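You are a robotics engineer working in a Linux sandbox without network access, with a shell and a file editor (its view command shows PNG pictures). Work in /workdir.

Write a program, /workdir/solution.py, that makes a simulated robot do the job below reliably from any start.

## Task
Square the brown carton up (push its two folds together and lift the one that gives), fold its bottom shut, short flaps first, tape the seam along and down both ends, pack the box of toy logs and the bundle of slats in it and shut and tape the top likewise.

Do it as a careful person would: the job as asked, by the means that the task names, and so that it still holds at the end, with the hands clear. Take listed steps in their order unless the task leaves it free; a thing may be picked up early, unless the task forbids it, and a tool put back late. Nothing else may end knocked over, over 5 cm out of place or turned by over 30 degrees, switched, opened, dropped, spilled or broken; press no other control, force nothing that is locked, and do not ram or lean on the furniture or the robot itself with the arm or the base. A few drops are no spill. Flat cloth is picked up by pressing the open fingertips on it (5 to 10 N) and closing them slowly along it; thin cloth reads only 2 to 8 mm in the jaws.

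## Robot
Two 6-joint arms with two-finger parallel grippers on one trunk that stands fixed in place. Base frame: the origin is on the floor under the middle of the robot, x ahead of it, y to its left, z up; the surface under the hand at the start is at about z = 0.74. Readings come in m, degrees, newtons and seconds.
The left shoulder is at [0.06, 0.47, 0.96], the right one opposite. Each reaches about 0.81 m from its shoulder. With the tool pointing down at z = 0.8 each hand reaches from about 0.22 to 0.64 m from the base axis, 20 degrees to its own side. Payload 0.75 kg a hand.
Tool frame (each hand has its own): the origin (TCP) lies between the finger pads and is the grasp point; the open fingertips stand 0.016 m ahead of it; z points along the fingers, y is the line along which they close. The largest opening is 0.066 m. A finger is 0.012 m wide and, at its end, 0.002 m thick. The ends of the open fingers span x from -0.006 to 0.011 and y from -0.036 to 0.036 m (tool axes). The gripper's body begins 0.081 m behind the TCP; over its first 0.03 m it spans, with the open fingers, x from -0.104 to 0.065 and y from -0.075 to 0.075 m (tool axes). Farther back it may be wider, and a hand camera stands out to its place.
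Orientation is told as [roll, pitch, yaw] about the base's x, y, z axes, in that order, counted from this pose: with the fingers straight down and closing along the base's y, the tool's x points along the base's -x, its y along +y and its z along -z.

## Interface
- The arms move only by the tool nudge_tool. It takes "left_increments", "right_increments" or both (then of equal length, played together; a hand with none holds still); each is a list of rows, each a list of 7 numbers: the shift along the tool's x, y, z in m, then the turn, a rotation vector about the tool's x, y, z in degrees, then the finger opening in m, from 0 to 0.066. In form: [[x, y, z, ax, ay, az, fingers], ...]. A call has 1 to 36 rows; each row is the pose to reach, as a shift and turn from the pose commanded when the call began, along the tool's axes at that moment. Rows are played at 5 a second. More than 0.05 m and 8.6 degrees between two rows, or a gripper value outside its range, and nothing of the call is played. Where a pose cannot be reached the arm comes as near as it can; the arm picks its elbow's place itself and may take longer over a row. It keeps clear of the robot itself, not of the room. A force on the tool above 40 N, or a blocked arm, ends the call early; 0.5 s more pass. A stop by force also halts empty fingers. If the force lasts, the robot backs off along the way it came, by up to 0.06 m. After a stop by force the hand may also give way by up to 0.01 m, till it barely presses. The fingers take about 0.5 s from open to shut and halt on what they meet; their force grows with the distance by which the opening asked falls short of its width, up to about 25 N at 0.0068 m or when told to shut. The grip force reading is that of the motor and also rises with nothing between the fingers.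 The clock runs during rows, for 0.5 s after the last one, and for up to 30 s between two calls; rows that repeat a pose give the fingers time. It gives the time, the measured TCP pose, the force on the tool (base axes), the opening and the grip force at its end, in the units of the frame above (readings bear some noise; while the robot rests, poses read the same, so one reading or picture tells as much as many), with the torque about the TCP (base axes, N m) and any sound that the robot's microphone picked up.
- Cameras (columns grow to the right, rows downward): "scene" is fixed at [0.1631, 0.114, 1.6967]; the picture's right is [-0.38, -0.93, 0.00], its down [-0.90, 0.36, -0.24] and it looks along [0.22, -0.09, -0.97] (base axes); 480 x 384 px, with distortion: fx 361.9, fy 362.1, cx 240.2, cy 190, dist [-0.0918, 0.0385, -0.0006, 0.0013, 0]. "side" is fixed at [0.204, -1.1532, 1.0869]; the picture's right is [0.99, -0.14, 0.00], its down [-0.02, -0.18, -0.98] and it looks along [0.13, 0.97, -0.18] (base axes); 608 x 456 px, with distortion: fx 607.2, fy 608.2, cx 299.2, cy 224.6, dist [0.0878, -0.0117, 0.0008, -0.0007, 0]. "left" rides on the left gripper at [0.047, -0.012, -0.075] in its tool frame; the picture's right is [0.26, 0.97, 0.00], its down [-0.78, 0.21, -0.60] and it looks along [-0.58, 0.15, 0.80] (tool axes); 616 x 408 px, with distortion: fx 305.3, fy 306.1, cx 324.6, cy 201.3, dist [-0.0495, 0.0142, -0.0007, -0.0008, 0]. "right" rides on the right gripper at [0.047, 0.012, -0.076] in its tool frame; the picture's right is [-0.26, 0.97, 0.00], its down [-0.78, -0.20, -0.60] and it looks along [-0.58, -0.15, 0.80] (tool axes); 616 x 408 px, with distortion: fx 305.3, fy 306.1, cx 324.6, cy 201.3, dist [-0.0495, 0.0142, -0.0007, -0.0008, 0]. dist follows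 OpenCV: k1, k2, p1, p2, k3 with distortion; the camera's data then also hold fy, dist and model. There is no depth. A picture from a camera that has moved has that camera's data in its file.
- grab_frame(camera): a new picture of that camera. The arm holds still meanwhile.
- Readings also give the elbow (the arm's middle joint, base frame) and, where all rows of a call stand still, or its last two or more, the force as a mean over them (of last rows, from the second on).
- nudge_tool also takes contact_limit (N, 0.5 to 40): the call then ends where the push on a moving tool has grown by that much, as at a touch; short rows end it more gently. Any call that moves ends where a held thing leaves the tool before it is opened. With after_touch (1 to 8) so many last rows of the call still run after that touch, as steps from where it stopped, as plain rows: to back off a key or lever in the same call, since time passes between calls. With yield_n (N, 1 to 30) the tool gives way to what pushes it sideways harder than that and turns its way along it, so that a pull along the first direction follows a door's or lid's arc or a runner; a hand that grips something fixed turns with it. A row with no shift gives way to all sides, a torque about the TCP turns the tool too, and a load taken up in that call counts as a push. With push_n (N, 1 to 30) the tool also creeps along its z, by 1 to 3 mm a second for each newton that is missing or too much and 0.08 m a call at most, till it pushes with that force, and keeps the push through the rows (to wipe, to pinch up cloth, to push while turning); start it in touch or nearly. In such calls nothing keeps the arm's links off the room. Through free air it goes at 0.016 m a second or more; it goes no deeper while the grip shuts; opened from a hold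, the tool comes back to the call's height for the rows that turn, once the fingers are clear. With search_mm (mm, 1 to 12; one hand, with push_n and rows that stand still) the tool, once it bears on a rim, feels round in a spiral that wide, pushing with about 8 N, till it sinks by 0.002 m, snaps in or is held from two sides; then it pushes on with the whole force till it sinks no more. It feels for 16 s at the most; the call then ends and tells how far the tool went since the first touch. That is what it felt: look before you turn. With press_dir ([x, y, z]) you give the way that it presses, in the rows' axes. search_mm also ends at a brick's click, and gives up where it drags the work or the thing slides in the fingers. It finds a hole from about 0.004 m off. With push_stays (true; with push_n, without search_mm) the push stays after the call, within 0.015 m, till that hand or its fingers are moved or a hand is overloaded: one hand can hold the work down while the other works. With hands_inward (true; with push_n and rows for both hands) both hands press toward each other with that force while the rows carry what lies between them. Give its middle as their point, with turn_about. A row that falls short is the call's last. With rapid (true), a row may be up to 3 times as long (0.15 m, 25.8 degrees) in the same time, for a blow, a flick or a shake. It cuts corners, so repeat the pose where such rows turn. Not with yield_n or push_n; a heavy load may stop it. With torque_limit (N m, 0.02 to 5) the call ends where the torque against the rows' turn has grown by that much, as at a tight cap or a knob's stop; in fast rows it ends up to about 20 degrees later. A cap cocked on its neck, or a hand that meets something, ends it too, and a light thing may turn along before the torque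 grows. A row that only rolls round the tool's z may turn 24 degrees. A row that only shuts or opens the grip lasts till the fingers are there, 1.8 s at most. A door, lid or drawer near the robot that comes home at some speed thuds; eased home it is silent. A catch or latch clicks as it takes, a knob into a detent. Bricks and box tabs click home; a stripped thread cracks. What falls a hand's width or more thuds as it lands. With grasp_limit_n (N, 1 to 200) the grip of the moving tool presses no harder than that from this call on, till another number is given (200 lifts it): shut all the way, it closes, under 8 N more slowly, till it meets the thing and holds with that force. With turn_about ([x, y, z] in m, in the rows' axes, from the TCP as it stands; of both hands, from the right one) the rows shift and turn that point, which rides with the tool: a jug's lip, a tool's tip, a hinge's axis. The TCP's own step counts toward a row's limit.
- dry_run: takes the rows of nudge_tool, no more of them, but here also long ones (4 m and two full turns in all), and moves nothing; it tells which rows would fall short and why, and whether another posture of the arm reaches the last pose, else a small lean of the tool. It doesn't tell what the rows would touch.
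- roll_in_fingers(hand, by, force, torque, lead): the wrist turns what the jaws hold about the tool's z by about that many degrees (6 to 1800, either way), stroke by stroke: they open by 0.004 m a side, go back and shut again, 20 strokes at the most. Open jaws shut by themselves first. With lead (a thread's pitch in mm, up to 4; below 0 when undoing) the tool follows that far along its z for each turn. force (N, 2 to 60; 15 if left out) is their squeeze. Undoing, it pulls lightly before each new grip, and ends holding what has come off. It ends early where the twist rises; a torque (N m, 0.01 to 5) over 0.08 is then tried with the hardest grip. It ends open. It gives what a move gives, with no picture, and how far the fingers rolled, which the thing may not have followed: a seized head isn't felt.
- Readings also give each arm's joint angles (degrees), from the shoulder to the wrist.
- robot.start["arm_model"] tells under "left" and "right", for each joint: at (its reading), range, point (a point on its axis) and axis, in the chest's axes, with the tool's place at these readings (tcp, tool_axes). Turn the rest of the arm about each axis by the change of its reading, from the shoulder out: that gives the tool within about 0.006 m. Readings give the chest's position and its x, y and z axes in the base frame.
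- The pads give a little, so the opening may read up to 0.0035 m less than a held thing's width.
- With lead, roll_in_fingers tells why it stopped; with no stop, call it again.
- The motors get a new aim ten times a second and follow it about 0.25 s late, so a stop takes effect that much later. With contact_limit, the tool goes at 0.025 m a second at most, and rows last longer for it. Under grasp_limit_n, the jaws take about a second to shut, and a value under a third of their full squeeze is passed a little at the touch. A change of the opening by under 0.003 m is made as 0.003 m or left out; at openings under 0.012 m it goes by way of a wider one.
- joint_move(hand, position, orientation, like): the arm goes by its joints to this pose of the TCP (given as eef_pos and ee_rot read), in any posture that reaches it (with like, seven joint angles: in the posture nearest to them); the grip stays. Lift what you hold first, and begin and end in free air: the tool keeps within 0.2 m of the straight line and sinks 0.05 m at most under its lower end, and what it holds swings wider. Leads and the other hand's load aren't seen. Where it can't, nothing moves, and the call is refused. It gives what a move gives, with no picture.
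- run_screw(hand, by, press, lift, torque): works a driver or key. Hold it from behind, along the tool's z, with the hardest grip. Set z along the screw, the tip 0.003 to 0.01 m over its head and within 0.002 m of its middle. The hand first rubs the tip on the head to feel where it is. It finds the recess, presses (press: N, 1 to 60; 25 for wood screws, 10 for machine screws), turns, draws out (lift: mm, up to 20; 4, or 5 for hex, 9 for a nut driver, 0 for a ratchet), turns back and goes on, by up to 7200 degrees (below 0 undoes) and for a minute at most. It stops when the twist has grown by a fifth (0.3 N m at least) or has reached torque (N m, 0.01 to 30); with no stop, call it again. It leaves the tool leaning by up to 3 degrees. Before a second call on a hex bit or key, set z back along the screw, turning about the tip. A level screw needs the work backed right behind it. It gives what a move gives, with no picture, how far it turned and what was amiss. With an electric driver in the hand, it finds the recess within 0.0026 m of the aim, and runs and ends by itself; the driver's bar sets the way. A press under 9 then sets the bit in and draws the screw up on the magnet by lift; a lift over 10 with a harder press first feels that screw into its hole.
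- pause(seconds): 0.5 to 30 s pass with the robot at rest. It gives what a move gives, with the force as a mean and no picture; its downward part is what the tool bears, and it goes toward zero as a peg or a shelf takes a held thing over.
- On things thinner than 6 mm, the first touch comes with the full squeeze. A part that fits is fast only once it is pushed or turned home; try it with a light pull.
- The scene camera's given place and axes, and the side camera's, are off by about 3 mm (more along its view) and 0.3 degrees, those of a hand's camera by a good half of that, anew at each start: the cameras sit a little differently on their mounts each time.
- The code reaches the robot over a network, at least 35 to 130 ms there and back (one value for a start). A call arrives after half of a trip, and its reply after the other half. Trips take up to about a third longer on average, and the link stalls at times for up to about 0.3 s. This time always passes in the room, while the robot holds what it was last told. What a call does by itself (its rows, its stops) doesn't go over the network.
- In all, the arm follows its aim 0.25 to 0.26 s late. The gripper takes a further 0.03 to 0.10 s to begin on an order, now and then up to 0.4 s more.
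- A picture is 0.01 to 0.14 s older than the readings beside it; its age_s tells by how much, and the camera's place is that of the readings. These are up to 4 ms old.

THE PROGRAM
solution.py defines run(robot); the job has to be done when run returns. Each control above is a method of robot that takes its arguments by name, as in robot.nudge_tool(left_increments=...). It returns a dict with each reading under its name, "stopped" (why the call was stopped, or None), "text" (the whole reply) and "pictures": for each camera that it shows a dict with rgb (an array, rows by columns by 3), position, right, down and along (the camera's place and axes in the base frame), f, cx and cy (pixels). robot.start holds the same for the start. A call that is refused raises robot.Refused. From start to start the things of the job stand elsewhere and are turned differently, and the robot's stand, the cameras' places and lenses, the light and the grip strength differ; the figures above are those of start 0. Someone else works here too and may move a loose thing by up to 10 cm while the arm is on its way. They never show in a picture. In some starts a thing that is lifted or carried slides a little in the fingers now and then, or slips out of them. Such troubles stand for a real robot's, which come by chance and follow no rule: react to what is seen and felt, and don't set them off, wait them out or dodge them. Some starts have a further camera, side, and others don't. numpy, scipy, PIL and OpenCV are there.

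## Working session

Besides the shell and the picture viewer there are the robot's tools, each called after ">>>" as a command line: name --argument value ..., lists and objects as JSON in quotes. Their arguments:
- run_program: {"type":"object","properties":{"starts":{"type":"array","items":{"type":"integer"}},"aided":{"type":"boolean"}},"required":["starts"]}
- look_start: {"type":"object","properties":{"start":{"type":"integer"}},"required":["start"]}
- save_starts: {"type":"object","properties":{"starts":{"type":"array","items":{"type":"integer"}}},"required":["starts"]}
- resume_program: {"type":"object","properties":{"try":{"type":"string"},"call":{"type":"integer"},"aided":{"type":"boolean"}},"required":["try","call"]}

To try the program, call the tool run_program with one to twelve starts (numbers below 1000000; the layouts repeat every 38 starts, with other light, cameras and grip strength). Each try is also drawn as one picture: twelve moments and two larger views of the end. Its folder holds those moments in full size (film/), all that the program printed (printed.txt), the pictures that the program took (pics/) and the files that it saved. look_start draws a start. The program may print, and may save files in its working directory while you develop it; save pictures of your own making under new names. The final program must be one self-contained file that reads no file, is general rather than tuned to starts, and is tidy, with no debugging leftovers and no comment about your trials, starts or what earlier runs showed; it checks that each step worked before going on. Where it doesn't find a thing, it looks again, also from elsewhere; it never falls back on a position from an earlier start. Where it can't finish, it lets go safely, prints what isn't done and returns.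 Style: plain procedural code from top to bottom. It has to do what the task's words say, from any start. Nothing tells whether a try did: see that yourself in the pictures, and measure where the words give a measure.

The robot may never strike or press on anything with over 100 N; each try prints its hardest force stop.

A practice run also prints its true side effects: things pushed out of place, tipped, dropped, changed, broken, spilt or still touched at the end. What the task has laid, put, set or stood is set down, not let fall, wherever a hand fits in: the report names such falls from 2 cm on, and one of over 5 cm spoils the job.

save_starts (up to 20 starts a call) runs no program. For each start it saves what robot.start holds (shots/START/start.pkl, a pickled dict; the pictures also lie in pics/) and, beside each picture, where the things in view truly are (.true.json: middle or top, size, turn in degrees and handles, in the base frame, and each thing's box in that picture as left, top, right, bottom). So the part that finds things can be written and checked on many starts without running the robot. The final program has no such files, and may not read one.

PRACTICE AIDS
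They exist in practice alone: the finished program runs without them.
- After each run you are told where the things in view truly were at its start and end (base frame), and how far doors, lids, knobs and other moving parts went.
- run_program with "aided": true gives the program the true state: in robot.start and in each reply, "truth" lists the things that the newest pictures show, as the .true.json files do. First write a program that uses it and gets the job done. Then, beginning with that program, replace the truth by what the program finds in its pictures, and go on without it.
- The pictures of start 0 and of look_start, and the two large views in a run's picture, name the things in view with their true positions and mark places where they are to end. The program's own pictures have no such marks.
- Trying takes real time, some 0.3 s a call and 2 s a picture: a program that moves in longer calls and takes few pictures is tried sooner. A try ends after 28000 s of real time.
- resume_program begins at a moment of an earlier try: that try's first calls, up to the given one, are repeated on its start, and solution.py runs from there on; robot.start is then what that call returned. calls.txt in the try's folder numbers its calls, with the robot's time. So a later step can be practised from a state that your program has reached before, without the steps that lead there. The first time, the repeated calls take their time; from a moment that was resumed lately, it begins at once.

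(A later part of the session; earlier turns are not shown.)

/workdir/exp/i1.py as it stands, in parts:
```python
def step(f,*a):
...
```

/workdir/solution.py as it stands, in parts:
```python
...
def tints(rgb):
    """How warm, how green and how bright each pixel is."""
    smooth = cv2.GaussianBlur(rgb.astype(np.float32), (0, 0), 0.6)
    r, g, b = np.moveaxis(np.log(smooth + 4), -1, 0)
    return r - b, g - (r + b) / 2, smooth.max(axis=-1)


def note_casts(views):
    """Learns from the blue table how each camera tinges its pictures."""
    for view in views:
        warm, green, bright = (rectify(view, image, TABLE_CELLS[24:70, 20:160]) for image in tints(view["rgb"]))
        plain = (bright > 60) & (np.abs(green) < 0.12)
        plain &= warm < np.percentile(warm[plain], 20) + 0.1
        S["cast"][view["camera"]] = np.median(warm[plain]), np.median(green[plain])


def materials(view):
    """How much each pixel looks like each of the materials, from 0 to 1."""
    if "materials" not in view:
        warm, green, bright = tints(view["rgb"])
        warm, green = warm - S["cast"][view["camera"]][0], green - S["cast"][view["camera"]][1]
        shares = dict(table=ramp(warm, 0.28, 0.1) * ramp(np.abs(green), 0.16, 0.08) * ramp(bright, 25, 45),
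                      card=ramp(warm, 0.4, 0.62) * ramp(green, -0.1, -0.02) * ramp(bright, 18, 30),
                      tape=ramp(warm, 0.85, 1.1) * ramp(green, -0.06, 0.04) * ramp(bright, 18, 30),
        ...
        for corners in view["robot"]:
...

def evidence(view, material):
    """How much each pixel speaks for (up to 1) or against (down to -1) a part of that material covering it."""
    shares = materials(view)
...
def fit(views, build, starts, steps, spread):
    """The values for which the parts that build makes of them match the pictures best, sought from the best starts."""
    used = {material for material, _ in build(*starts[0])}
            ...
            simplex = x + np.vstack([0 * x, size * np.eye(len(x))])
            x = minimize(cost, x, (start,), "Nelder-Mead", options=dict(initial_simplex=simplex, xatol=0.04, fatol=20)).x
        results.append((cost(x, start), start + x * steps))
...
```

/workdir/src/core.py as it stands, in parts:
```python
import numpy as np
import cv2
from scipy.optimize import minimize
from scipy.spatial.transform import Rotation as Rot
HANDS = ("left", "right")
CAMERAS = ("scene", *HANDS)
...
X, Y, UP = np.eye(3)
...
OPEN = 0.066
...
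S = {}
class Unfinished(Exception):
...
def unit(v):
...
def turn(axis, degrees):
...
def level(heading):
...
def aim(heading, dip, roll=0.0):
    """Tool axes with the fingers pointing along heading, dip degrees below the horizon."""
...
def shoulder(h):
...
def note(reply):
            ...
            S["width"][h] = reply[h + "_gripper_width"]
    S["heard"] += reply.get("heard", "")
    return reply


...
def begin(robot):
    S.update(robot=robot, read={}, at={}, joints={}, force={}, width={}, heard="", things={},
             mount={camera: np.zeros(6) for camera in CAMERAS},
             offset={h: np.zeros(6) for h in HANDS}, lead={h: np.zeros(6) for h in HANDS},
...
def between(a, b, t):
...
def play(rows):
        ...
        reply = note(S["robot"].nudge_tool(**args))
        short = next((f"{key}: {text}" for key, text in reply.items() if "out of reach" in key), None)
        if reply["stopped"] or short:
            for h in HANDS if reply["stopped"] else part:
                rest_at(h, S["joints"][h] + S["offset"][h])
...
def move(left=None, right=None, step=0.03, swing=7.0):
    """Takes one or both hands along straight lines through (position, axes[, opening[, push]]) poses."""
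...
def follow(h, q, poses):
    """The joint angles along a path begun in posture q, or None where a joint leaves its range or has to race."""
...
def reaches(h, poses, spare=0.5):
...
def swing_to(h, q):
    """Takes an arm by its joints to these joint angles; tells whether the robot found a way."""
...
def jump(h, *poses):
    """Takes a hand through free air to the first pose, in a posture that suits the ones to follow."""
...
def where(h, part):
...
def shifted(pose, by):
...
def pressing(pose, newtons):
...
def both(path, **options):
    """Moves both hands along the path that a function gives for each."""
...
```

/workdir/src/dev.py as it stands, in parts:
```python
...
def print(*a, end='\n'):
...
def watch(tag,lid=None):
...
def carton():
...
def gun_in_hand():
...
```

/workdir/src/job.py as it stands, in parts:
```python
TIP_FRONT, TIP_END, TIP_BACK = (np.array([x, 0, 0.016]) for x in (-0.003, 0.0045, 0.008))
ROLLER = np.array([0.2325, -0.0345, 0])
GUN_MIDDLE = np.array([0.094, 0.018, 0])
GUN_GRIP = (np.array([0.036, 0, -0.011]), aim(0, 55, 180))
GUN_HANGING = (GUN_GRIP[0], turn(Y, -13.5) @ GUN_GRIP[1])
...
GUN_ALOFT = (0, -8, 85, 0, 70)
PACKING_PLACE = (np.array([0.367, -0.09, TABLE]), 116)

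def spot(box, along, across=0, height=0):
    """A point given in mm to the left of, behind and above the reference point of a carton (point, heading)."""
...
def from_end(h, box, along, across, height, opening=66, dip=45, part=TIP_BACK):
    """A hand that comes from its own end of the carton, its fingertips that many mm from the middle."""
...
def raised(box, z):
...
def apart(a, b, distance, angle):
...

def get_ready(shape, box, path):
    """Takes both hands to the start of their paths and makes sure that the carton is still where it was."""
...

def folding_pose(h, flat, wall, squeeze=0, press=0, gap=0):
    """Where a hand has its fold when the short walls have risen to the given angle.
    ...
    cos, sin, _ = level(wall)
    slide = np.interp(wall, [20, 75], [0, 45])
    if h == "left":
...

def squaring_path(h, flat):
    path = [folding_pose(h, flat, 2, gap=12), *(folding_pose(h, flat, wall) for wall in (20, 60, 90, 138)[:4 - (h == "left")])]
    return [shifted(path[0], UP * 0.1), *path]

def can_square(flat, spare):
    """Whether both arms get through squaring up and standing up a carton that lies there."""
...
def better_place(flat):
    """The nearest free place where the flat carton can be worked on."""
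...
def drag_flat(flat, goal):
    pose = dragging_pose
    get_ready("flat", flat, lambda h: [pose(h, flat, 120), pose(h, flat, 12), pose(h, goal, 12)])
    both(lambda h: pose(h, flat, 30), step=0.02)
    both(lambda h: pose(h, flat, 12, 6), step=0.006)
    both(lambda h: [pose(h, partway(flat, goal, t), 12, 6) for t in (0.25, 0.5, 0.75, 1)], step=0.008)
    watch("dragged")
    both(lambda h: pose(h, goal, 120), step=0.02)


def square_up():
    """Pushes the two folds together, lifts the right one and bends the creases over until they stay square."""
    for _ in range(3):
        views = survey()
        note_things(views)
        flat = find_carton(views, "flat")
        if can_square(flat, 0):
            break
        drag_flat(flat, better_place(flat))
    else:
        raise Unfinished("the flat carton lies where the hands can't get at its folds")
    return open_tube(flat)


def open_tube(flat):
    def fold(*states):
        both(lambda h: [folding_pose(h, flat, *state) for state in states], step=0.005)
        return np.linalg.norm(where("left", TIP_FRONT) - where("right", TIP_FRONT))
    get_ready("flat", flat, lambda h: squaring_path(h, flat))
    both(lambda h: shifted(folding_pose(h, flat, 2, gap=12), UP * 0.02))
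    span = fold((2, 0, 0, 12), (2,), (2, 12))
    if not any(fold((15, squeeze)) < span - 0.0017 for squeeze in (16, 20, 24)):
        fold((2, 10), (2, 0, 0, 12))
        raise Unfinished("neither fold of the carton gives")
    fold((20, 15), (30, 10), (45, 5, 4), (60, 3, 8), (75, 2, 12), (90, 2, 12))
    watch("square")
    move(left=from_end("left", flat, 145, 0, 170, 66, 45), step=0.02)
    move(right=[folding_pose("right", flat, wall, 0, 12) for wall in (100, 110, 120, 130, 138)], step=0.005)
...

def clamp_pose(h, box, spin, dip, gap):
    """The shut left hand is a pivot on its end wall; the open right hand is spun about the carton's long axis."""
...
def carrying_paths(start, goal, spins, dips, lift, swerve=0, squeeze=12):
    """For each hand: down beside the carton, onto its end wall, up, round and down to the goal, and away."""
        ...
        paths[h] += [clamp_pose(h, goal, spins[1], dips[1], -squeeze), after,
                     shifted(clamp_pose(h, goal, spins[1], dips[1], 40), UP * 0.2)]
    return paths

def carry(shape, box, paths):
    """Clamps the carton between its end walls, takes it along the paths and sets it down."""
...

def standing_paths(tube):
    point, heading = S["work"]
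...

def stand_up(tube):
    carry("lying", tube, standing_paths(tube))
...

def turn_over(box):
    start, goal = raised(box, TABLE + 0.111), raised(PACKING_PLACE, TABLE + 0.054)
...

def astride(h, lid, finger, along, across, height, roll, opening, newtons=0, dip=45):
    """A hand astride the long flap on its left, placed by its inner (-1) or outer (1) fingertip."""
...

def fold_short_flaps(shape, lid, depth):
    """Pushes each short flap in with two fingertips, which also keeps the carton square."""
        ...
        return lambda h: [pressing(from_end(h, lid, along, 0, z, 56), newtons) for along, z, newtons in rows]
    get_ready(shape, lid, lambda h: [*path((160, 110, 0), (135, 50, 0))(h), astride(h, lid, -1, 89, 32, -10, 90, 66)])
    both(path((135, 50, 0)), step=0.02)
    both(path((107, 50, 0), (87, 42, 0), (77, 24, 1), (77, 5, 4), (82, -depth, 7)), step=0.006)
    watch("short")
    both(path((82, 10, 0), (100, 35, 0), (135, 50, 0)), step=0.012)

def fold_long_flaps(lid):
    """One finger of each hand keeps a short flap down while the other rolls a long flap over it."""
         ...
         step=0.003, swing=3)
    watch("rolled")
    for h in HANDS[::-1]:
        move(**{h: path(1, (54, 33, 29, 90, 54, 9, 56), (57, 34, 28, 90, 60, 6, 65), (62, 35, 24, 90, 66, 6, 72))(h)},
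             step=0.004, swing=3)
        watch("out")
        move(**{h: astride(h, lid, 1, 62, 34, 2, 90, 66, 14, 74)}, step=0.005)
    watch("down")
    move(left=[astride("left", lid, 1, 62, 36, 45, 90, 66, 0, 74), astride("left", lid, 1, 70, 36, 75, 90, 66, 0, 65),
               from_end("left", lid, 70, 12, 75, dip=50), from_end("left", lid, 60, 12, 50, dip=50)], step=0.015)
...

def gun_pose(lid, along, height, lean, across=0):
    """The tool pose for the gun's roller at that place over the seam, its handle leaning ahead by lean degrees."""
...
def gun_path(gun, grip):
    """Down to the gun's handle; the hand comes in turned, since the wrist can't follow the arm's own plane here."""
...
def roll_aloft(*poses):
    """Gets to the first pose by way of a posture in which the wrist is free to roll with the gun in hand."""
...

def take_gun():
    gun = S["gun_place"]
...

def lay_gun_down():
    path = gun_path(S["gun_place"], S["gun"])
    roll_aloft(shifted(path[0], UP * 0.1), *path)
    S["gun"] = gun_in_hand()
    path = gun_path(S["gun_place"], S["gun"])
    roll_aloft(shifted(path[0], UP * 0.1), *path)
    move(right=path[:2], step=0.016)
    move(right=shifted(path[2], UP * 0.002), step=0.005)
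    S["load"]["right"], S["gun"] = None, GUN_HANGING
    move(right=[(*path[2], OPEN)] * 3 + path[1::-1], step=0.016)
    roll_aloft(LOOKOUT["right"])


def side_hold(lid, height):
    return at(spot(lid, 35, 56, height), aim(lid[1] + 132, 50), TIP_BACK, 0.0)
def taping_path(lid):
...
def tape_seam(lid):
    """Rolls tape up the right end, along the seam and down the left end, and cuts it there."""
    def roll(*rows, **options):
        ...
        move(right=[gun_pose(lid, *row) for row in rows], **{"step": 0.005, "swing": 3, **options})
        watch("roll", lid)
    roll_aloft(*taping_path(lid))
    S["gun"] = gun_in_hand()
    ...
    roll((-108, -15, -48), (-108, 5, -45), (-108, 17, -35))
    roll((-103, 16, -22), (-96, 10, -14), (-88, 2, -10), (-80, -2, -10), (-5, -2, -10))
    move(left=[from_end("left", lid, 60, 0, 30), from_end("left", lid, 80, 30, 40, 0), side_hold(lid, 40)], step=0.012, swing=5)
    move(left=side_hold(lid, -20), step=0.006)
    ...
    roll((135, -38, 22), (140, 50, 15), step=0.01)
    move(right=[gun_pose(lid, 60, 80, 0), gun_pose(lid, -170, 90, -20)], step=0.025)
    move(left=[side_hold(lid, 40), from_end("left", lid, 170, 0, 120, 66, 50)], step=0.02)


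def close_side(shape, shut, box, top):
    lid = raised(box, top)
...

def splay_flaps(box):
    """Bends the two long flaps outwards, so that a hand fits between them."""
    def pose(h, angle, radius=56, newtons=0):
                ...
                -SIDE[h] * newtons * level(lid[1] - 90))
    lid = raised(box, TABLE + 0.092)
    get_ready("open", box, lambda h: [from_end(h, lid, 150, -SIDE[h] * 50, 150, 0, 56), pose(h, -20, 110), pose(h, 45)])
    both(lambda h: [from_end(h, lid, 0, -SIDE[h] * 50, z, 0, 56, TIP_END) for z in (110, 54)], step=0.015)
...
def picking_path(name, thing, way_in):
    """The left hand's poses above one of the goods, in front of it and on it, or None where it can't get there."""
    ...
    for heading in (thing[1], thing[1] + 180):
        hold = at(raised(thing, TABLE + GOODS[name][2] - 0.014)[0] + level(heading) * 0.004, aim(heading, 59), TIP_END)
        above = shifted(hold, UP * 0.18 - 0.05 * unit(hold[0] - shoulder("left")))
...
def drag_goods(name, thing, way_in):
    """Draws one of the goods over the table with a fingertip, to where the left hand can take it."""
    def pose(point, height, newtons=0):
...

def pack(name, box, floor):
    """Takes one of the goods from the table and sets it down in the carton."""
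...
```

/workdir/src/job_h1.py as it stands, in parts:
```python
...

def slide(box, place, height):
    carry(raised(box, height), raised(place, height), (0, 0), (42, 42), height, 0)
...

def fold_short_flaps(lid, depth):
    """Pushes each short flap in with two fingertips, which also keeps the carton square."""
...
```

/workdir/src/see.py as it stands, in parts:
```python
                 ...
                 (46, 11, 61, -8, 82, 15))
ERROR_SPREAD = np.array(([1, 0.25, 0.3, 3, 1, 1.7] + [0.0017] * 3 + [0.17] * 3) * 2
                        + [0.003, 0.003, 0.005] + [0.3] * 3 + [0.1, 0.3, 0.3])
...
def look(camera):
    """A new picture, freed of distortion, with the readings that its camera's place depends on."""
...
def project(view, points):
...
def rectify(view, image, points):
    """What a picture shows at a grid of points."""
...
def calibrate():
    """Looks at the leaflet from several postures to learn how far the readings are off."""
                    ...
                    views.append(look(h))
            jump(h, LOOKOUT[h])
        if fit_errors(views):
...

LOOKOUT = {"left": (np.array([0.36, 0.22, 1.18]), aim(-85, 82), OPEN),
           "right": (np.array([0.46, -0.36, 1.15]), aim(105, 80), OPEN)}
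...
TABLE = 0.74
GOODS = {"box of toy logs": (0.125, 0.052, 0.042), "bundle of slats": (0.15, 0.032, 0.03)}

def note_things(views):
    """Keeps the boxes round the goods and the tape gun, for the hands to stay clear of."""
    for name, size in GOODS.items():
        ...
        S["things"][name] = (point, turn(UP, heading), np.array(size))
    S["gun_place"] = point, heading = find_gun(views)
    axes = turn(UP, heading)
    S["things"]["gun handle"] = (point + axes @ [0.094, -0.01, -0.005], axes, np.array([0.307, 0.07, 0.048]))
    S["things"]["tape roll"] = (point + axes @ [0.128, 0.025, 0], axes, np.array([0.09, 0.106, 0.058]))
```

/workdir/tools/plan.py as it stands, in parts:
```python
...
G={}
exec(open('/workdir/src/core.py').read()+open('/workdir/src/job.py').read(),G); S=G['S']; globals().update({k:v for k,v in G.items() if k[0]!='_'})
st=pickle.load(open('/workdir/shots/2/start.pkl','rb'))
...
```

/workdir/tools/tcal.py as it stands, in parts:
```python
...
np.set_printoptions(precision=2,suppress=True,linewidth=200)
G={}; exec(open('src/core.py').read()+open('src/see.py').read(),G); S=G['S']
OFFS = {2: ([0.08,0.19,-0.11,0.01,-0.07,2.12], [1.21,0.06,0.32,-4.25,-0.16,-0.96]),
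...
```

```bash
cd /workdir && cp src/job.py src/job_i1.py && cp src/dev.py src/dev_i1.py && cp src/find.py src/find_i1.py && python3 - <<'E'
s=open('src/core.py').read()
s=s.replace("import numpy as np\nimport cv2\n","import re\nfrom collections import namedtuple\n\nimport cv2\nimport numpy as np\n")
s=s.replace('''    S["heard"] += reply.get("heard", "")
''','''    S["heard"] += reply.get("heard", "")
    S["views"] = None
''')
s=s.replace('''heard="", things={},
''','''heard="", things={}, cast={}, packed=[],
''')
s=s.replace('''        short = next((f"{key}: {text}" for key, text in reply.items() if "out of reach" in key), None)
''','''        short = next((f"{key}: {text}" for key, text in reply.items() if "out of reach" in key
                      and max(map(float, re.findall(r"short by ([\\d.]+) m", text)), default=1) > 0.012), None)
''')
open('src/core.py','w').write(s)
s=open('src/see.py').read()
s=s[:s.index('LOOKOUT = {')].rstrip()+'\n'
s=s.replace("jump(h, LOOKOUT[h])","jump(h, LOOKOUTS[0][h])")
s=s.replace('''ERROR_SPREAD''','''LOOKOUTS = ({"left": (np.array([0.36, 0.27, 1.18]), aim(-85, 87), OPEN), "right": (np.array([0.46, -0.39, 1.15]), aim(105, 82), OPEN)},
            {"left": (np.array([0.42, 0.40, 1.12]), aim(-75, 84), OPEN), "right": (np.array([0.38, -0.55, 1.12]), aim(85, 88), OPEN)},
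            {"left": (np.array([0.28, 0.10, 1.2]), aim(-20, 90), OPEN), "right": (np.array([0.28, -0.28, 1.2]), aim(10, 90), OPEN)})
ERROR_SPREAD''',1)
s+='''

def survey(lookout=LOOKOUTS[0]):
    """Pictures from all cameras, with the hands clear of the work."""
    for h in HANDS:
        if gap(S["cmd"][h], lookout[h])[0] > 0.002:
            jump(h, lookout[h])
        if gap(S["cmd"][h], S["at"][h])[0] > 0.007:
            swing_to(h, S["goal"][h])
    S["views"] = S["views"] or [look(camera) for camera in CAMERAS]
    return S["views"]
'''
open('src/see.py','w').write(s)
E
cat > src/find.py <<'E'


TABLE = 0.74
TABLE_CELLS = np.dstack([*np.meshgrid(np.linspace(0.15, 0.8, 131), np.linspace(-0.62, 0.38, 201), indexing="ij"),
                         np.full((131, 201), TABLE)])
MATERIALS = ("card", "red", "green")
LOGS, SLATS, GUN = "box of toy logs", "bundle of slats", "tape gun"
SIZES = {LOGS: (0.125, 0.052, 0.042), SLATS: (0.15, 0.032, 0.03)}
INVERTED, UPRIGHT = 162, 92
FLAP_ANGLES = ((0, 0, 0), (-16, -16, 0), (0, 0, 55), (50, 50, 87), (90, 90, 90))
Carton = namedtuple("Carton", "point heading wall flaps parts")


def ramp(x, low, high):
    return np.clip((x - low) / (high - low), 0, 1)


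def tints(rgb):
    """How warm, how green and how bright each pixel is."""
    smooth = cv2.GaussianBlur(rgb.astype(np.float32), (0, 0), 0.6)
    r, g, b = np.moveaxis(np.log(smooth + 4), -1, 0)
    return r - b, g - (r + b) / 2, smooth.max(axis=-1)


def note_casts(views):
    """Learns from the blue table how each camera tinges its pictures."""
    for view in views:
        warm, green, bright = (rectify(view, image, TABLE_CELLS[34:80, 20:160]) for image in tints(view["rgb"]))
        plain = (bright > 0.35 * np.percentile(bright, 95)) & (np.abs(green) < 0.12)
        plain &= warm < np.percentile(warm[plain], 20) + 0.1
        S["cast"][view["camera"]] = np.median(warm[plain]), np.median(green[plain])


def materials(view):
    """How much each pixel looks like the table and like each of the materials, from 0 to 1."""
    if "materials" not in view:
        warm, green, bright = tints(view["rgb"])
        warm, green = warm - S["cast"][view["camera"]][0], green - S["cast"][view["camera"]][1]
        view["materials"] = dict(table=ramp(warm, 0.28, 0.1) * ramp(np.abs(green), 0.16, 0.08) * ramp(bright, 25, 45),
                                 card=ramp(warm, 0.4, 0.62) * ramp(green, -0.1, -0.02) * ramp(bright, 18, 30),
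                                 red=ramp(warm, 0.35, 0.6) * ramp(green, -0.06, -0.16) * ramp(bright, 14, 24),
                                 green=ramp(warm, 0.6, 0.4) * ramp(green, 0.12, 0.24) * ramp(bright, 14, 24))
        for corners in view["robot"]:
            cv2.fillConvexPoly(view["materials"]["table"], cv2.convexHull(project(view, corners).astype(np.int32)), 0)
    return view["materials"]


def evidence(view, material):
    """How much each pixel speaks for (up to 1) or against (down to -1) a part of that material covering it."""
    shares = materials(view)
    others = sum(shares[name] for name in MATERIALS if name != material)
    return 1.15 * shares[material] - 0.85 * shares["table"] - 0.35 * np.minimum(others, 1) - 0.15


def block(xs, ys, zs):
    return np.array([(x, y, z) for x in xs for y in ys for z in zs]) / 1000


def drum(x, y, radius, zs):
    return np.array([(x, y, z) + radius * level(angle) for angle in range(0, 360, 18) for z in zs]) / 1000


def placed(parts, point, axes):
    return [(material, point + corners @ axes.T) for material, corners in parts]


def on_table(parts, x, y, heading):
    return placed(parts, np.array([x, y, TABLE]), turn(UP, heading))


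# A thing is a list of convex parts (material, corners), given in its own axes.
GUN_PARTS = [("red", block((-61, 66), (-12, 10), (-17, 17))), ("card", drum(132, 24, 55, (-24, 24))),
             ("red", drum(132, 24, 37, (23, 25))),
             ("card", np.array([(x, y, z) for x, y in ((180, 51), (240, -29)) for z in (-24, 24)]) / 1000)]
PARTS = {LOGS: [("green", block((-62.5, 62.5), (-26, 26), (0, 42)))],
         SLATS: [(material, block(xs, (-16, 16), (0, 30)))
                 for material, xs in (("red", (-75, -25)), ("card", (-25, 25)), ("red", (25, 75)))],
         GUN: placed(GUN_PARTS, UP * 0.029, np.eye(3))}


def tube_parts(wall):
    """The carton on its side, its short walls risen to that angle."""
    cos, sin, _ = level(wall)
    half, lean, height = 105 + 3 * sin, 140 * cos, 8 + 138 * sin
    ring = [(half, 2), (half - lean, height), (-half - lean, height), (-half, 2)]
    return [("card", np.array([(x, y, z) for x, z in (ring[k - 1], ring[k]) for y in (-115.5, 115.5)]) / 1000)
            for k in range(4)]


def carton_parts(top, wall, front, back, ends):
    """The carton on end, its walls that high, its upper flaps turned in by these angles."""
    short = 73 * level(wall)
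    ring = [108 * X + short, -108 * X + short, -108 * X - short, 108 * X - short]
    parts = [np.array(ring) + 4 * UP] if top == UPRIGHT else []
    for a, b, angle in zip(ring, ring[1:] + ring[:1], (front, ends, back, ends)):
        flap = 71 * (level(angle)[0] * UP + level(angle)[1] * unit(np.cross(UP, b - a)))
        parts += [np.array([a, b, a + top * UP, b + top * UP]), np.array([a, b, a + flap, b + flap]) + top * UP]
    return [("card", corners / 1000) for corners in parts]


def silhouette(view, parts):
    """The materials that the parts would show, numbered from 1, in a window of the picture; and that window."""
    pixels = [project(view, corners) for _, corners in parts]
    size = np.array(view["rgb"].shape[1::-1])
    low = np.clip(np.concatenate(pixels).min(axis=0) - 12, 0, size - 1).astype(int)
    high = np.clip(np.concatenate(pixels).max(axis=0) + 12, low + 1, size).astype(int)
    picture = np.zeros((high - low)[::-1], np.uint8)
    for k in np.argsort([-np.linalg.norm(corners.mean(axis=0) - view["place"][0]) for _, corners in parts]):
        hull = cv2.convexHull(((pixels[k] - low) * 16).astype(np.int32))
        cv2.fillConvexPoly(picture, hull, 1 + MATERIALS.index(parts[k][0]), shift=4)
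    return picture, np.s_[low[1]:high[1], low[0]:high[0]]


def search(views, parts, headings):
    """The few places on the table (x, y, heading) where all of the parts get most votes."""
    rng, planes, probes, best = np.random.default_rng(0), {}, [], []
    for material, corners in parts:
        points = rng.dirichlet(np.full(len(corners), 2 / len(corners)), 60 // len(parts)) @ corners
        probes.append([(point[:2], (material, round(point[2] / 0.02) * 0.02)) for point in points])
    for material, z in {key for part in probes for _, key in part}:
        planes[material, z] = sum(rectify(view, evidence(view, material), TABLE_CELLS + UP * z) for view in views)
    for heading in headings:
        to_cells = turn(UP, heading)[:2, :2] / 0.005
        votes = [np.mean([np.roll(planes[key], -np.round(to_cells @ xy).astype(int), (0, 1)) for xy, key in part], axis=0)
                 for part in probes]
        votes = np.mean(votes, axis=0) + np.min(votes, axis=0)
        best.append((votes.max(), *TABLE_CELLS.reshape(-1, 3)[votes.argmax(), :2], heading))
    return [row[1:] for row in sorted(best, reverse=True)[:5]]


def fit(views, build, starts, steps, spread):
    """The values for which the parts that build makes of them match the pictures best, sought from the best starts."""
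    used = {material for material, _ in build(*starts[0])}
    maps = [{material: evidence(view, material) for material in used} for view in views]

    def cost(x, start):
        parts, total = build(*(start + x * steps)), 0
        for view, votes in zip(views, maps):
            picture, window = silhouette(view, parts)
            total += sum(votes[material][window][picture == 1 + MATERIALS.index(material)].sum() for material in used)
        return 20 * np.sum((x * steps / spread) ** 2) - total
    results, steps = [], np.array(steps, float)
    for start in sorted(np.array(starts, float), key=lambda start: cost(0, start))[:3]:
        x = np.zeros(len(start))
        for size in (1, -0.4):
            simplex = x + np.vstack([0 * x, size * np.eye(len(x))])
            x = minimize(cost, x, (start,), "Nelder-Mead", options=dict(initial_simplex=simplex, xatol=0.04, fatol=20)).x
        results.append((cost(x, start), start + x * steps))
    return min(results, key=lambda result: result[0])[1]


def borne_out(views, parts):
    """Whether one camera at least shows the parts in their colours, with no bare table on them and no more of them beside."""
    rows = []
    for view in views:
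        picture, window = silhouette(view, parts)
        shares = {name: share[window] for name, share in materials(view).items()}
        own = sum(shares[material] * (picture == 1 + k) for k, material in enumerate(MATERIALS))
        rim = (cv2.dilate(picture, np.ones((15, 15))) > 0) & (cv2.dilate(picture, np.ones((7, 7))) == 0)
        rows.append([(picture > 0).sum(), own.sum(), shares["table"][picture > 0].sum(),
                     rim.sum(), shares[parts[0][0]][rim].sum()])
    area, own, bare, rim, beside = np.transpose(rows)
    S["_agree"] = np.array(rows)
    return np.any(own > 0.62 * area + 20) and bare.sum() < 0.1 * area.sum() and beside.sum() < 0.2 * rim.sum()


def locate(views, parts, headings, *guesses):
    """Where on the table (x, y, heading) a thing of known shape is most likely to be."""
    starts = [*guesses, *search(views, parts, headings)]
    return fit(views, lambda *place: on_table(parts, *place), starts, [0.008, 0.008, 5], np.inf)


def find_thing(views, name):
    """The middle of one of the goods or of the gun's handle and its heading, or None."""
    x, y, heading = locate(views, PARTS[name], range(-90, 270 if name == GUN else 90, 10))
    if borne_out(views, on_table(PARTS[name], x, y, heading)):
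        return np.array([x, y, TABLE + (0.029 if name == GUN else SIZES[name][2] / 2)]), heading


def find_carton(views, top=None):
    """The carton as it lies on its side or, given the height of its walls, as it stands; or None."""
    def parts(*form):
        return carton_parts(top, *form) if top else tube_parts(*form)

    def build(x, y, heading, *form):
        return on_table(parts(*form), x, y, heading)
    forms = [(88, *angles) for angles in FLAP_ANGLES] if top else [(2,), (30,), (60,), (85,)]
    steps, spread = ([0.01, 0.01, 5, 6, 8, 8, 8], [1, 1, 360, 6, 4, 4, 4]) if top else ([0.01, 0.01, 5, 8], [1, 1, 360, 20])
    headings = range(40, 220 if top else 141, 10)
    values = fit(views, build, [(*place, *form) for form in forms for place in search(views, parts(*form), headings)], steps, spread)
    if top:
        values = fit(views, build, [(*values[:3], *form) for form in forms], steps, spread)
    if borne_out(views, build(*values)):
        return Carton(np.array([*values[:2], TABLE]), values[2], values[3], values[4:], parts(*values[3:]))


def seek(what, find, *args):
    """Looks for a thing from the usual posture and, if need be, from others."""
    for lookout in LOOKOUTS:
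        found = find(survey(lookout), *args)
        if found is not None:
            return found
    raise Unfinished(f"the {what} isn't to be seen as it should be")


def seek_carton(top=None):
    S["carton"] = seek("carton", find_carton, top)
    return S["carton"]


def note_thing(name, found):
    """Keeps the place of a thing and boxes round it, for the hands to stay clear of."""
    point, axes = found[0], turn(UP, found[1])
    if name == GUN:
        S["gun_place"] = found
        S["things"]["gun handle"] = (point + axes @ [0.094, -0.01, -0.005], axes, np.array([0.307, 0.07, 0.048]))
        S["things"]["tape roll"] = (point + axes @ [0.128, 0.025, 0], axes, np.array([0.09, 0.106, 0.058]))
    else:
        S["things"][name] = (point, axes, np.array(SIZES[name]))
    return found


def table_front(views):
    """Where the table begins, ahead of the robot."""
    blue = np.median([rectify(view, materials(view)["table"], TABLE_CELLS[:50, 20:160]) for view in views], axis=0).mean(axis=1)
    rise = np.convolve(np.pad(blue, 4, "edge"), np.repeat([1, 0, -1], [4, 1, 4]), "valid")
    return TABLE_CELLS[rise.argmax(), 0, 0]


def seen_inside(views, box, name):
    """Whether the colour of one of the goods shows through the mouth of the carton."""
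    material, areas = PARTS[name][0][0], []
    mouth = on_table([(material, block((-92, 92), (-58, 58), (UPRIGHT + 60,)))], *box[0][:2], box[1])
    for view in views:
        picture, window = silhouette(view, mouth)
        pixel = np.linalg.norm(view["place"][0] - box[0] - UP * 0.05) / view["lens"][0, 0]
        areas.append(materials(view)[material][window][picture > 0].sum() * pixel ** 2)
    S["_agree"] = np.array(areas)
    return max(areas) > 0.025 ** 2
E
cat > /tmp/edit.py <<'E'
s=open('src/job_i1.py').read()
def cut(a,b,new):
    global s
    i=s.index(a); j=s.index(b,i) if b else len(s); s=s[:i]+new+s[j:]
def rep(a,b):
    global s
    assert a in s,a
    s=s.replace(a,b)
rep('GOODS[name]','SIZES[name]')
cut('def get_ready','def folding_pose','''def get_ready(path):
    """Takes both hands to the start of their paths and makes sure that the carton is still where it was."""
    for h in HANDS:
        jump(h, *path(h))
    box = S["carton"]
    *point, heading = locate([look(camera) for camera in CAMERAS], box.parts, box[1] + np.arange(-30, 31, 10), (*box[0][:2], box[1]))
    if apart((np.array([*point, TABLE]), heading), box, 0.014, 7):
        raise Unfinished("the carton has been moved")


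''')
rep('''def squaring_path(h, flat):
    path = [folding_pose(h, flat, 2, gap=12), *(folding_pose(h, flat, wall) for wall in (20, 60, 90, 138)[:4 - (h == "left")])]
''','''def squaring_path(h, flat, start=2):
    walls = [wall for wall in (20, 60, 90, 138)[:4 - (h == "left")] if wall > start]
    path = [folding_pose(h, flat, start, gap=12), *(folding_pose(h, flat, wall) for wall in walls)]
''')
rep('get_ready("flat", flat, lambda h: [pose','get_ready(lambda h: [pose')
rep('    watch("dragged")\n','')
cut('def square_up','def clamp_pose','''def open_tube(tube):
    """Pushes the two folds together, lifts the right one and bends the creases over until they stay square."""
    def fold(*states):
        both(lambda h: [folding_pose(h, flat, *state) for state in states], step=0.005)
        return np.linalg.norm(where("left", TIP_FRONT) - where("right", TIP_FRONT))
    start = 2 if tube.wall < 12 else tube.wall
    flat = (spot(tube, np.interp(start, *FOOT_SLIDE)), tube[1])
    get_ready(lambda h: squaring_path(h, flat, start))
    both(lambda h: shifted(folding_pose(h, flat, start, gap=12), UP * 0.02))
    span = fold((start, 0, 0, 12), (start,), (start, 12 if start < 20 else 4))
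    if start < 12 and not any(fold((15, squeeze)) < span - 0.0017 for squeeze in (16, 20, 24)):
        fold((2, 10), (2, 0, 0, 12))
        raise Unfinished("the folds of the carton don't give")
    fold(*(state for state in ((20, 15), (30, 10), (45, 5, 4), (60, 3, 8), (75, 2, 12), (90, 2, 12)) if state[0] > start))
    move(left=from_end("left", flat, 145, 0, 170, 66, 45), step=0.02)
    move(right=[folding_pose("right", flat, wall, 0, 12) for wall in (100, 110, 120, 130, 138)], step=0.005)
    move(right=[shifted(folding_pose("right", flat, wall, gap=gap), UP * 0.004)
                for wall, gap in ((138, 0), (125, 4), (110, 8), (90, 12), (75, 15))], step=0.008)
    move(right=shifted(folding_pose("right", flat, 75, gap=30), UP * 0.06), step=0.02)


''')
rep('np.interp(wall, [20, 75], [0, 45])','np.interp(wall, *FOOT_SLIDE)')
rep('PACKING_PLACE = ','FOOT_SLIDE = ([20, 75], [0, 45])\nPACKING_PLACE = ')
rep('''shifted(clamp_pose(h, goal, spins[1], dips[1], 40), UP * 0.2)]''','''shifted(clamp_pose(h, goal, spins[1], dips[1], 25), UP * 0.2)]''')
cut('def carry(shape','def standing_paths','''def carry(paths):
    """Clamps the carton between its end walls, takes it along the paths and sets it down."""
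    get_ready(paths.get)
    both(lambda h: paths[h][1], step=0.02)
    both(lambda h: paths[h][2], step=0.005)
    both(lambda h: paths[h][3:-3], step=0.012, swing=5)
    both(lambda h: paths[h][-3:-1], step=0.006)
    both(lambda h: paths[h][-1], step=0.025)


''')
cut('def stand_up','def astride','''def square_up():
    """Opens the flat carton into a square tube and stands that on end, bottom up."""
    if find_carton(survey(), INVERTED):
        return True
    tube = seek_carton()
    for name in PARTS:
        note_thing(name, seek(name, find_thing, name))
    if tube.wall > 70:
        carry(standing_paths((spot(tube, -75 / np.tan(np.radians(tube.wall))), tube[1])))
    elif tube.wall > 12 or can_square(tube, 0):
        open_tube(tube)
    else:
        drag_flat(tube, better_place(tube))


def turn_over():
    box = seek_carton(INVERTED)
    if box.flaps.min() > 70 and not apart(box, PACKING_PLACE, 0.02, 7) or find_carton(survey(), UPRIGHT) and S.get("turned"):
        return True


def slide(box, goal, top):
    height = TABLE + (0.112 if top == INVERTED else 0.06)
    carry(carrying_paths(raised(box, height), raised(goal, height), (0, 0), (42, 42), height, squeeze=4))


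''')
cut('def turn_over','def slide(','''def turn_over():
    """Turns the carton onto its taped bottom."""
    if S["turned"]:
        return bool(seek_carton(UPRIGHT))
    box = seek_carton(INVERTED)
    if apart(box, S["work"], 0.03, 10):
        return slide(box, S["work"], INVERTED)
    start, goal = raised(box, TABLE + 0.111), raised(PACKING_PLACE, TABLE + 0.054)
    carry(carrying_paths(start, goal, (182, -2), (-40, 40), TABLE + 0.195, -6))
    S["turned"] = True


''')
rep('def fold_short_flaps(shape, lid, depth)','def fold_short_flaps(lid, depth)')
rep('get_ready(shape, lid, lambda','get_ready(lambda')
for w in ('    watch("short")\n','    watch("rolled")\n','        watch("out")\n','    watch("down")\n','        watch("roll", lid)\n'): rep(w,'')
rep('''def gun_pose(''','''def hold_flaps(lid):
    """Presses long flaps that have sprung up down again, with a finger of the left hand on each."""
    path = [from_end("left", lid, along, 0, z, dip=50) for along, z in ((90, 130), (60, 60), (58, 25), (58, 2))]
    get_ready({"left": path, "right": [LOOKOUTS[0]["right"]]}.get)
    move(left=path[1], step=0.015)
    move(left=[path[2], pressing(path[3], 14)], step=0.006)


def gun_pose(''')
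cut('def take_gun','def lay_gun_down','''def holds(h, width):
    return abs(S["width"][h] - width) < 0.005


def take_gun():
    """Picks the tape gun up by its handle; after a miss or a slip it looks again."""
    gun = S["gun_place"]
    for _ in range(5):
        path = gun_path(gun, GUN_GRIP)
        move(right=(None, None, OPEN))
        roll_aloft(*path)
        gun, expected = find_thing([look("right"), look("scene")], GUN), gun
        if gun is None:
            break
        if apart(gun, expected, 0.02, 10):
            continue
        S["gun_home"], path = S["gun_home"] or gun, gun_path(gun, GUN_GRIP)
        roll_aloft(*path)
        try:
            move(right=path[1:], step=0.014)
            move(right=[(*path[2], 0.0)] * 4)
            if holds("right", GUN_WIDTH):
                S["gun"], S["load"]["right"] = GUN_HANGING, GUN_GRIP[1].T @ (GUN_MIDDLE - GUN_GRIP[0])
                move(right=[path[1], path[0], shifted(path[0], UP * 0.1)], step=0.014)
        except Unfinished as trouble:
            print(f"Trouble with the tape gun: {trouble}")
        if holds("right", GUN_WIDTH):
            return
        S["load"]["right"] = None
        move(right=[(None, None, OPEN)] * 3 + [shifted(S["cmd"]["right"], UP * 0.04), path[0]], step=0.014)
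        swing_to("right", S["goal"]["right"])
    raise Unfinished("the tape gun can't be picked up")


def note_grip():
    """Sees from outside how the gun sits in the fingers."""
    def grip(along, aside, deep, pivot, pry):
        return GUN_HANGING[0] + [along, aside, deep], turn(Y, pivot) @ turn(UP, -pry) @ GUN_HANGING[1]

    def build(*values):
        point, axes = grip(*values)
        axes = S["at"]["right"][1] @ axes.T
        return placed([*GUN_PARTS, ("card", drum(*ROLLER[:2] * 1000, 13, (-24, 24)))], S["at"]["right"][0] - axes @ point, axes)
    if not holds("right", GUN_WIDTH):
        raise Unfinished("the tape gun is no longer held")
    S["gun"] = grip(*fit([look("scene"), look("left")], build, [(0, 0, 0, pivot, 0) for pivot in (0, -8, 8)],
                         [0.005, 0.002, 0.003, 3, 2], [0.008, 0.002, 0.003, 5, 1]))


''')
rep('GUN_MIDDLE = ','GUN_WIDTH = 0.022\nGUN_MIDDLE = ')
cut('def lay_gun_down','def side_hold','''def lay_gun_down():
    """Puts the gun back where it lay; held level, it hangs with its handle against the palm."""
    path = gun_path(S["gun_home"], (S["gun"][0], GUN_HANGING[1]))
    roll_aloft(shifted(path[0], UP * 0.1), *path)
    move(right=path[:2], step=0.016)
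    move(right=shifted(path[2], UP * 0.002), step=0.005)
    S["load"]["right"], S["gun"] = None, GUN_HANGING
    move(right=[(*path[2], OPEN)] * 3 + path[1::-1], step=0.016)
    roll_aloft(LOOKOUTS[0]["right"])


''')
rep('S["gun"] = gun_in_hand()','note_grip()')
rep('    gun_in_hand()\n','')
rep('''    roll((-103, 16, -22), (-96, 10, -14), (-88, 2, -10), (-80, -2, -10), (-5, -2, -10))
''','''    roll((-106, 24, -28), (-98, 24, -20), (-92, 12, -14), (-86, 2, -10), (-80, -2, -10), (-5, -2, -10))
    if "rip" not in S["heard"]:
        raise Unfinished("the tape hasn't taken hold")
''')
rep('''gun_pose(lid, -170, 90, -20)], step=0.025)
''','''gun_pose(lid, -170, 90, -20)], step=0.025)
    note_grip()
''')
cut('def close_side','def splay_flaps','''def close_side(top):
    """Folds the upper flaps shut, the short ones first, and tapes their seam."""
    box = seek_carton(top)
    if box.flaps.min() > 70:
        return True
    lid = raised(box, TABLE + top / 1000)
    if apart(box, S["work"], 0.018, 8) or not reaches("right", taping_path((lid[0], lid[1] - 2)), 4):
        return slide(box, S["work"], top)
    note_thing(GUN, find_thing(survey(), GUN) or S["gun_place"])
    if box.flaps[:2].min() < 30:
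        fold_short_flaps(lid, 12 if top == INVERTED else 3)
        fold_long_flaps(lid)
    else:
        hold_flaps(lid)
    jump("right", LOOKOUTS[0]["right"])
    take_gun()
    box = find_carton([look("scene"), look("left")], top)
''')
cut('    jump("right", LOOKOUTS[0]["right"])\n    take_gun()','def splay_flaps','''    jump("right", LOOKOUTS[0]["right"])
    box = find_carton([look("scene"), look("right")], top)
    if box is None or box.flaps[:2].min() < 70:
        raise Unfinished("the long flaps aren't down")
    take_gun()
    tape_seam(raised(box, lid[0][2] + 0.002))
    lay_gun_down()


''')
rep('def splay_flaps(box):','def splay_flaps():')
rep('''    lid = raised(box, TABLE + 0.092)
    get_ready("open", box, lambda''','''    box = seek_carton(UPRIGHT)
    if box.flaps[:2].max() < -8:
        return True
    if apart(box, PACKING_PLACE, 0.03, 12):
        return slide(box, PACKING_PLACE, UPRIGHT)
    lid = raised(box, TABLE + UPRIGHT / 1000)
    get_ready(lambda''')
rep('''step=0.02)
    return find_carton(survey(), "splayed", box)
''','''step=0.02)
''')
cut('def pack(name',None,'''def pack(name, floor):
    """Takes one of the goods from the table and sets it down in the carton, on what lies there that many mm high."""
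    box = seek_carton(UPRIGHT)
    if seen_inside(survey(), box, name):
        S["packed"].append(name)
        S["things"].pop(name)
        return True
    if apart(box, PACKING_PLACE, 0.03, 12):
        return slide(box, PACKING_PLACE, UPRIGHT)
    rest = floor + SIZES[name][2] * 1000 - 14
    way_in = [from_end("left", box, along, 0, z, 0, 59, TIP_END) for along, z in
              ((110, 215), (30, 205), (-24, 140), (-24, rest + 25), (-24, rest))]
    S["things"]["carton"] = (spot(box, 0, 0, 82), turn(UP, box[1]), np.array([0.22, 0.15, 0.164]))
    S["things"]["flaps"] = (spot(box, 0, 0, 145), turn(UP, box[1]), np.array([0.21, 0.185, 0.035]))
    goods = {key: note_thing(key, seek(key, find_thing, key)) for key in SIZES if key not in S["packed"]}
    path = picking_path(name, goods[name], way_in)
    if path is None:
        return drag_goods(name, goods[name], way_in)
    jump("left", (*path[0], OPEN), *path, *way_in)
    move(left=path[1])
    seen = find_thing([look("left"), look("scene")], name)
    if seen is None or apart(seen, goods[name], 0.015, 8):
        raise Unfinished(f"the {name} has been moved")
    path = picking_path(name, seen, way_in) or path
    move(left=between(path[1], path[2], 0.6), step=0.02)
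    move(left=path[2], step=0.008)
    move(left=[(*path[2], 0.0)] * 4)
    width = S["width"]["left"]
    S["way_back"] = path[::-1][:3]
    if width < SIZES[name][2] - 0.005:
        raise Unfinished(f"the fingers have missed the {name}")
    move(left=[*path[3:], *way_in[:2]], step=0.02, swing=6)
    if not holds("left", width):
        raise Unfinished(f"the {name} has slipped")
    move(left=way_in[2:4], step=0.012, swing=3)
    move(left=shifted(way_in[-1], -UP * 0.003), step=0.006)
    S["way_back"], loose = None, min(width + 0.017, OPEN)
    move(left=[(*way_in[-1][:2], loose)] * 3 + [(*pose[:2], loose) for pose in way_in[-2::-1]], step=0.016, swing=4)


def get_bearings():
    """Calibrates arms and cameras and chooses the place for taping, near the table's front edge."""
    calibrate()
    note_casts(survey())
    x = max(0.362, table_front(survey()) + 0.095)
    S.update(work=(np.array([x, np.interp(x, [0.362, 0.395], [-0.138, -0.145]), TABLE]), 134),
             gun=GUN_HANGING, gun_home=None, turned=False)
    return True


def lift_clear(h):
    """Draws a hand back and up, as far as the arm allows."""
    p, axes = S["cmd"][h]
    back = (p - 0.015 * axes[:, 2] * [1, 1, 0] + 0.015 * UP, axes)
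    for height, pull in ((1.06, 0), (1.06, 0.05), (1.0, 0.05), (1.0, 0.1), (0.95, 0.1)):
        up = shifted(back, UP * max(height - back[0][2], 0) + pull * unit((shoulder(h) - p) * [1, 1, 0]))
        if follow(h, S["goal"][h], [S["cmd"][h], back, up]) is not None:
            return move(**{h: [back, up]}, step=0.015)


def let_go():
    """After a trouble: puts back what the hands hold and takes them clear of the work."""
    for h in HANDS[::-1]:
        lift_clear(h)
    if S["load"]["right"] is not None and S["width"]["right"] > 0.01:
        lay_gun_down()
    if S["way_back"] and S["width"]["left"] > 0.01:
        jump("left", *S["way_back"])
        move(left=[*S["way_back"], *[(None, None, OPEN)] * 3, *S["way_back"][::-1]], step=0.012)
    S["load"]["right"] = S["way_back"] = None


def achieve(step, *args):
    """Repeats a step, which looks first and then acts, until it finds that there is nothing left to do."""
    for _ in range(8):
        try:
            if step(*args):
                return True
        except (Unfinished, S["robot"].Refused) as trouble:
            print(f"Trouble: {trouble}")
            for _ in range(3):
                try:
                    let_go()
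                    break
                except (Unfinished, S["robot"].Refused) as trouble:
                    print(f"Trouble while letting go: {trouble}")
    return False


STEPS = (("calibrating", get_bearings),
         ("squaring the carton up", square_up),
         ("shutting and taping its bottom", close_side, INVERTED),
         ("turning it over", turn_over),
         ("spreading its top flaps", splay_flaps),
         ("packing the toy logs", pack, LOGS, 8),
         ("packing the slats", pack, SLATS, 50),
         ("shutting and taping its top", close_side, UPRIGHT))


def run(robot):
    begin(robot)
    for k, (_, step, *args) in enumerate(STEPS):
        if not achieve(step, *args):
            print("Not done:", ", ".join(words for words, *_ in STEPS[k:]))
            return
    print("The carton is packed, shut and taped.")
''')
open('src/job.py','w').write(s)
c=open('src/core.py').read()
c=c.replace('cast={}, packed=[],','cast={}, packed=[], way_back=None,')
open('src/core.py','w').write(c)
E
python3 /tmp/edit.py && grep -n "watch\|LOOKOUT\[" src/job.py src/see.py; grep -rh "out of reach" runs/*/log.txt | cut -c1-400 | tail -3; cat tools/fakeall.sh tools/sum.py
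```

```text
#254 t436 | l [264 -33 813] e[0 0 0] a0.0 F[4 -8 -7] w0.0 | r [464 -244 815] e[0 0 0] a0.1 F[-12 -2  3] w66.0 left hand out of reach, approached as far as the arm can: row 6 (row 6: the arm would meet the robot's body; short by 0.004 m and 0.0 degrees)
!!  left hand out of reach, approached as far as the arm can: row 6 (row 6: the arm would meet the robot's body; short by 0.004 m and 0.0 degrees)
<run_path>.Unfinished: left hand out of reach, approached as far as the arm can: row 6 (row 6: the arm would meet the robot's body; short by 0.004 m and 0.0 degrees)
cd /workdir; export OMP_NUM_THREADS=1 OPENBLAS_NUM_THREADS=1; (python3 tools/fake.py $(seq 0 18) > /tmp/f1 & python3 tools/fake.py $(seq 19 37) > /tmp/f2; wait); cat /tmp/f1 /tmp/f2 | cut -c1-200 | grep -v '^$' | grep -v 'ok; $'
import sys,glob,re
for d in sorted(glob.glob(f'/workdir/runs/{int(sys.argv[1]):03d}_*'),key=lambda d:int(d.split('start')[1])):
    L=open(d+'/log.txt').read().split('\n'); st=[l[3:] for l in L if l.startswith('==')]
    print(d.split('_')[-1],[l for l in L if l.startswith('cal')][:1],len(st),st[-1:],*[l[:150] for l in L if l.startswith(('!!','DONE','Not')) or 'REFUSED' in l or re.match(r'\w*Error',l)])
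```

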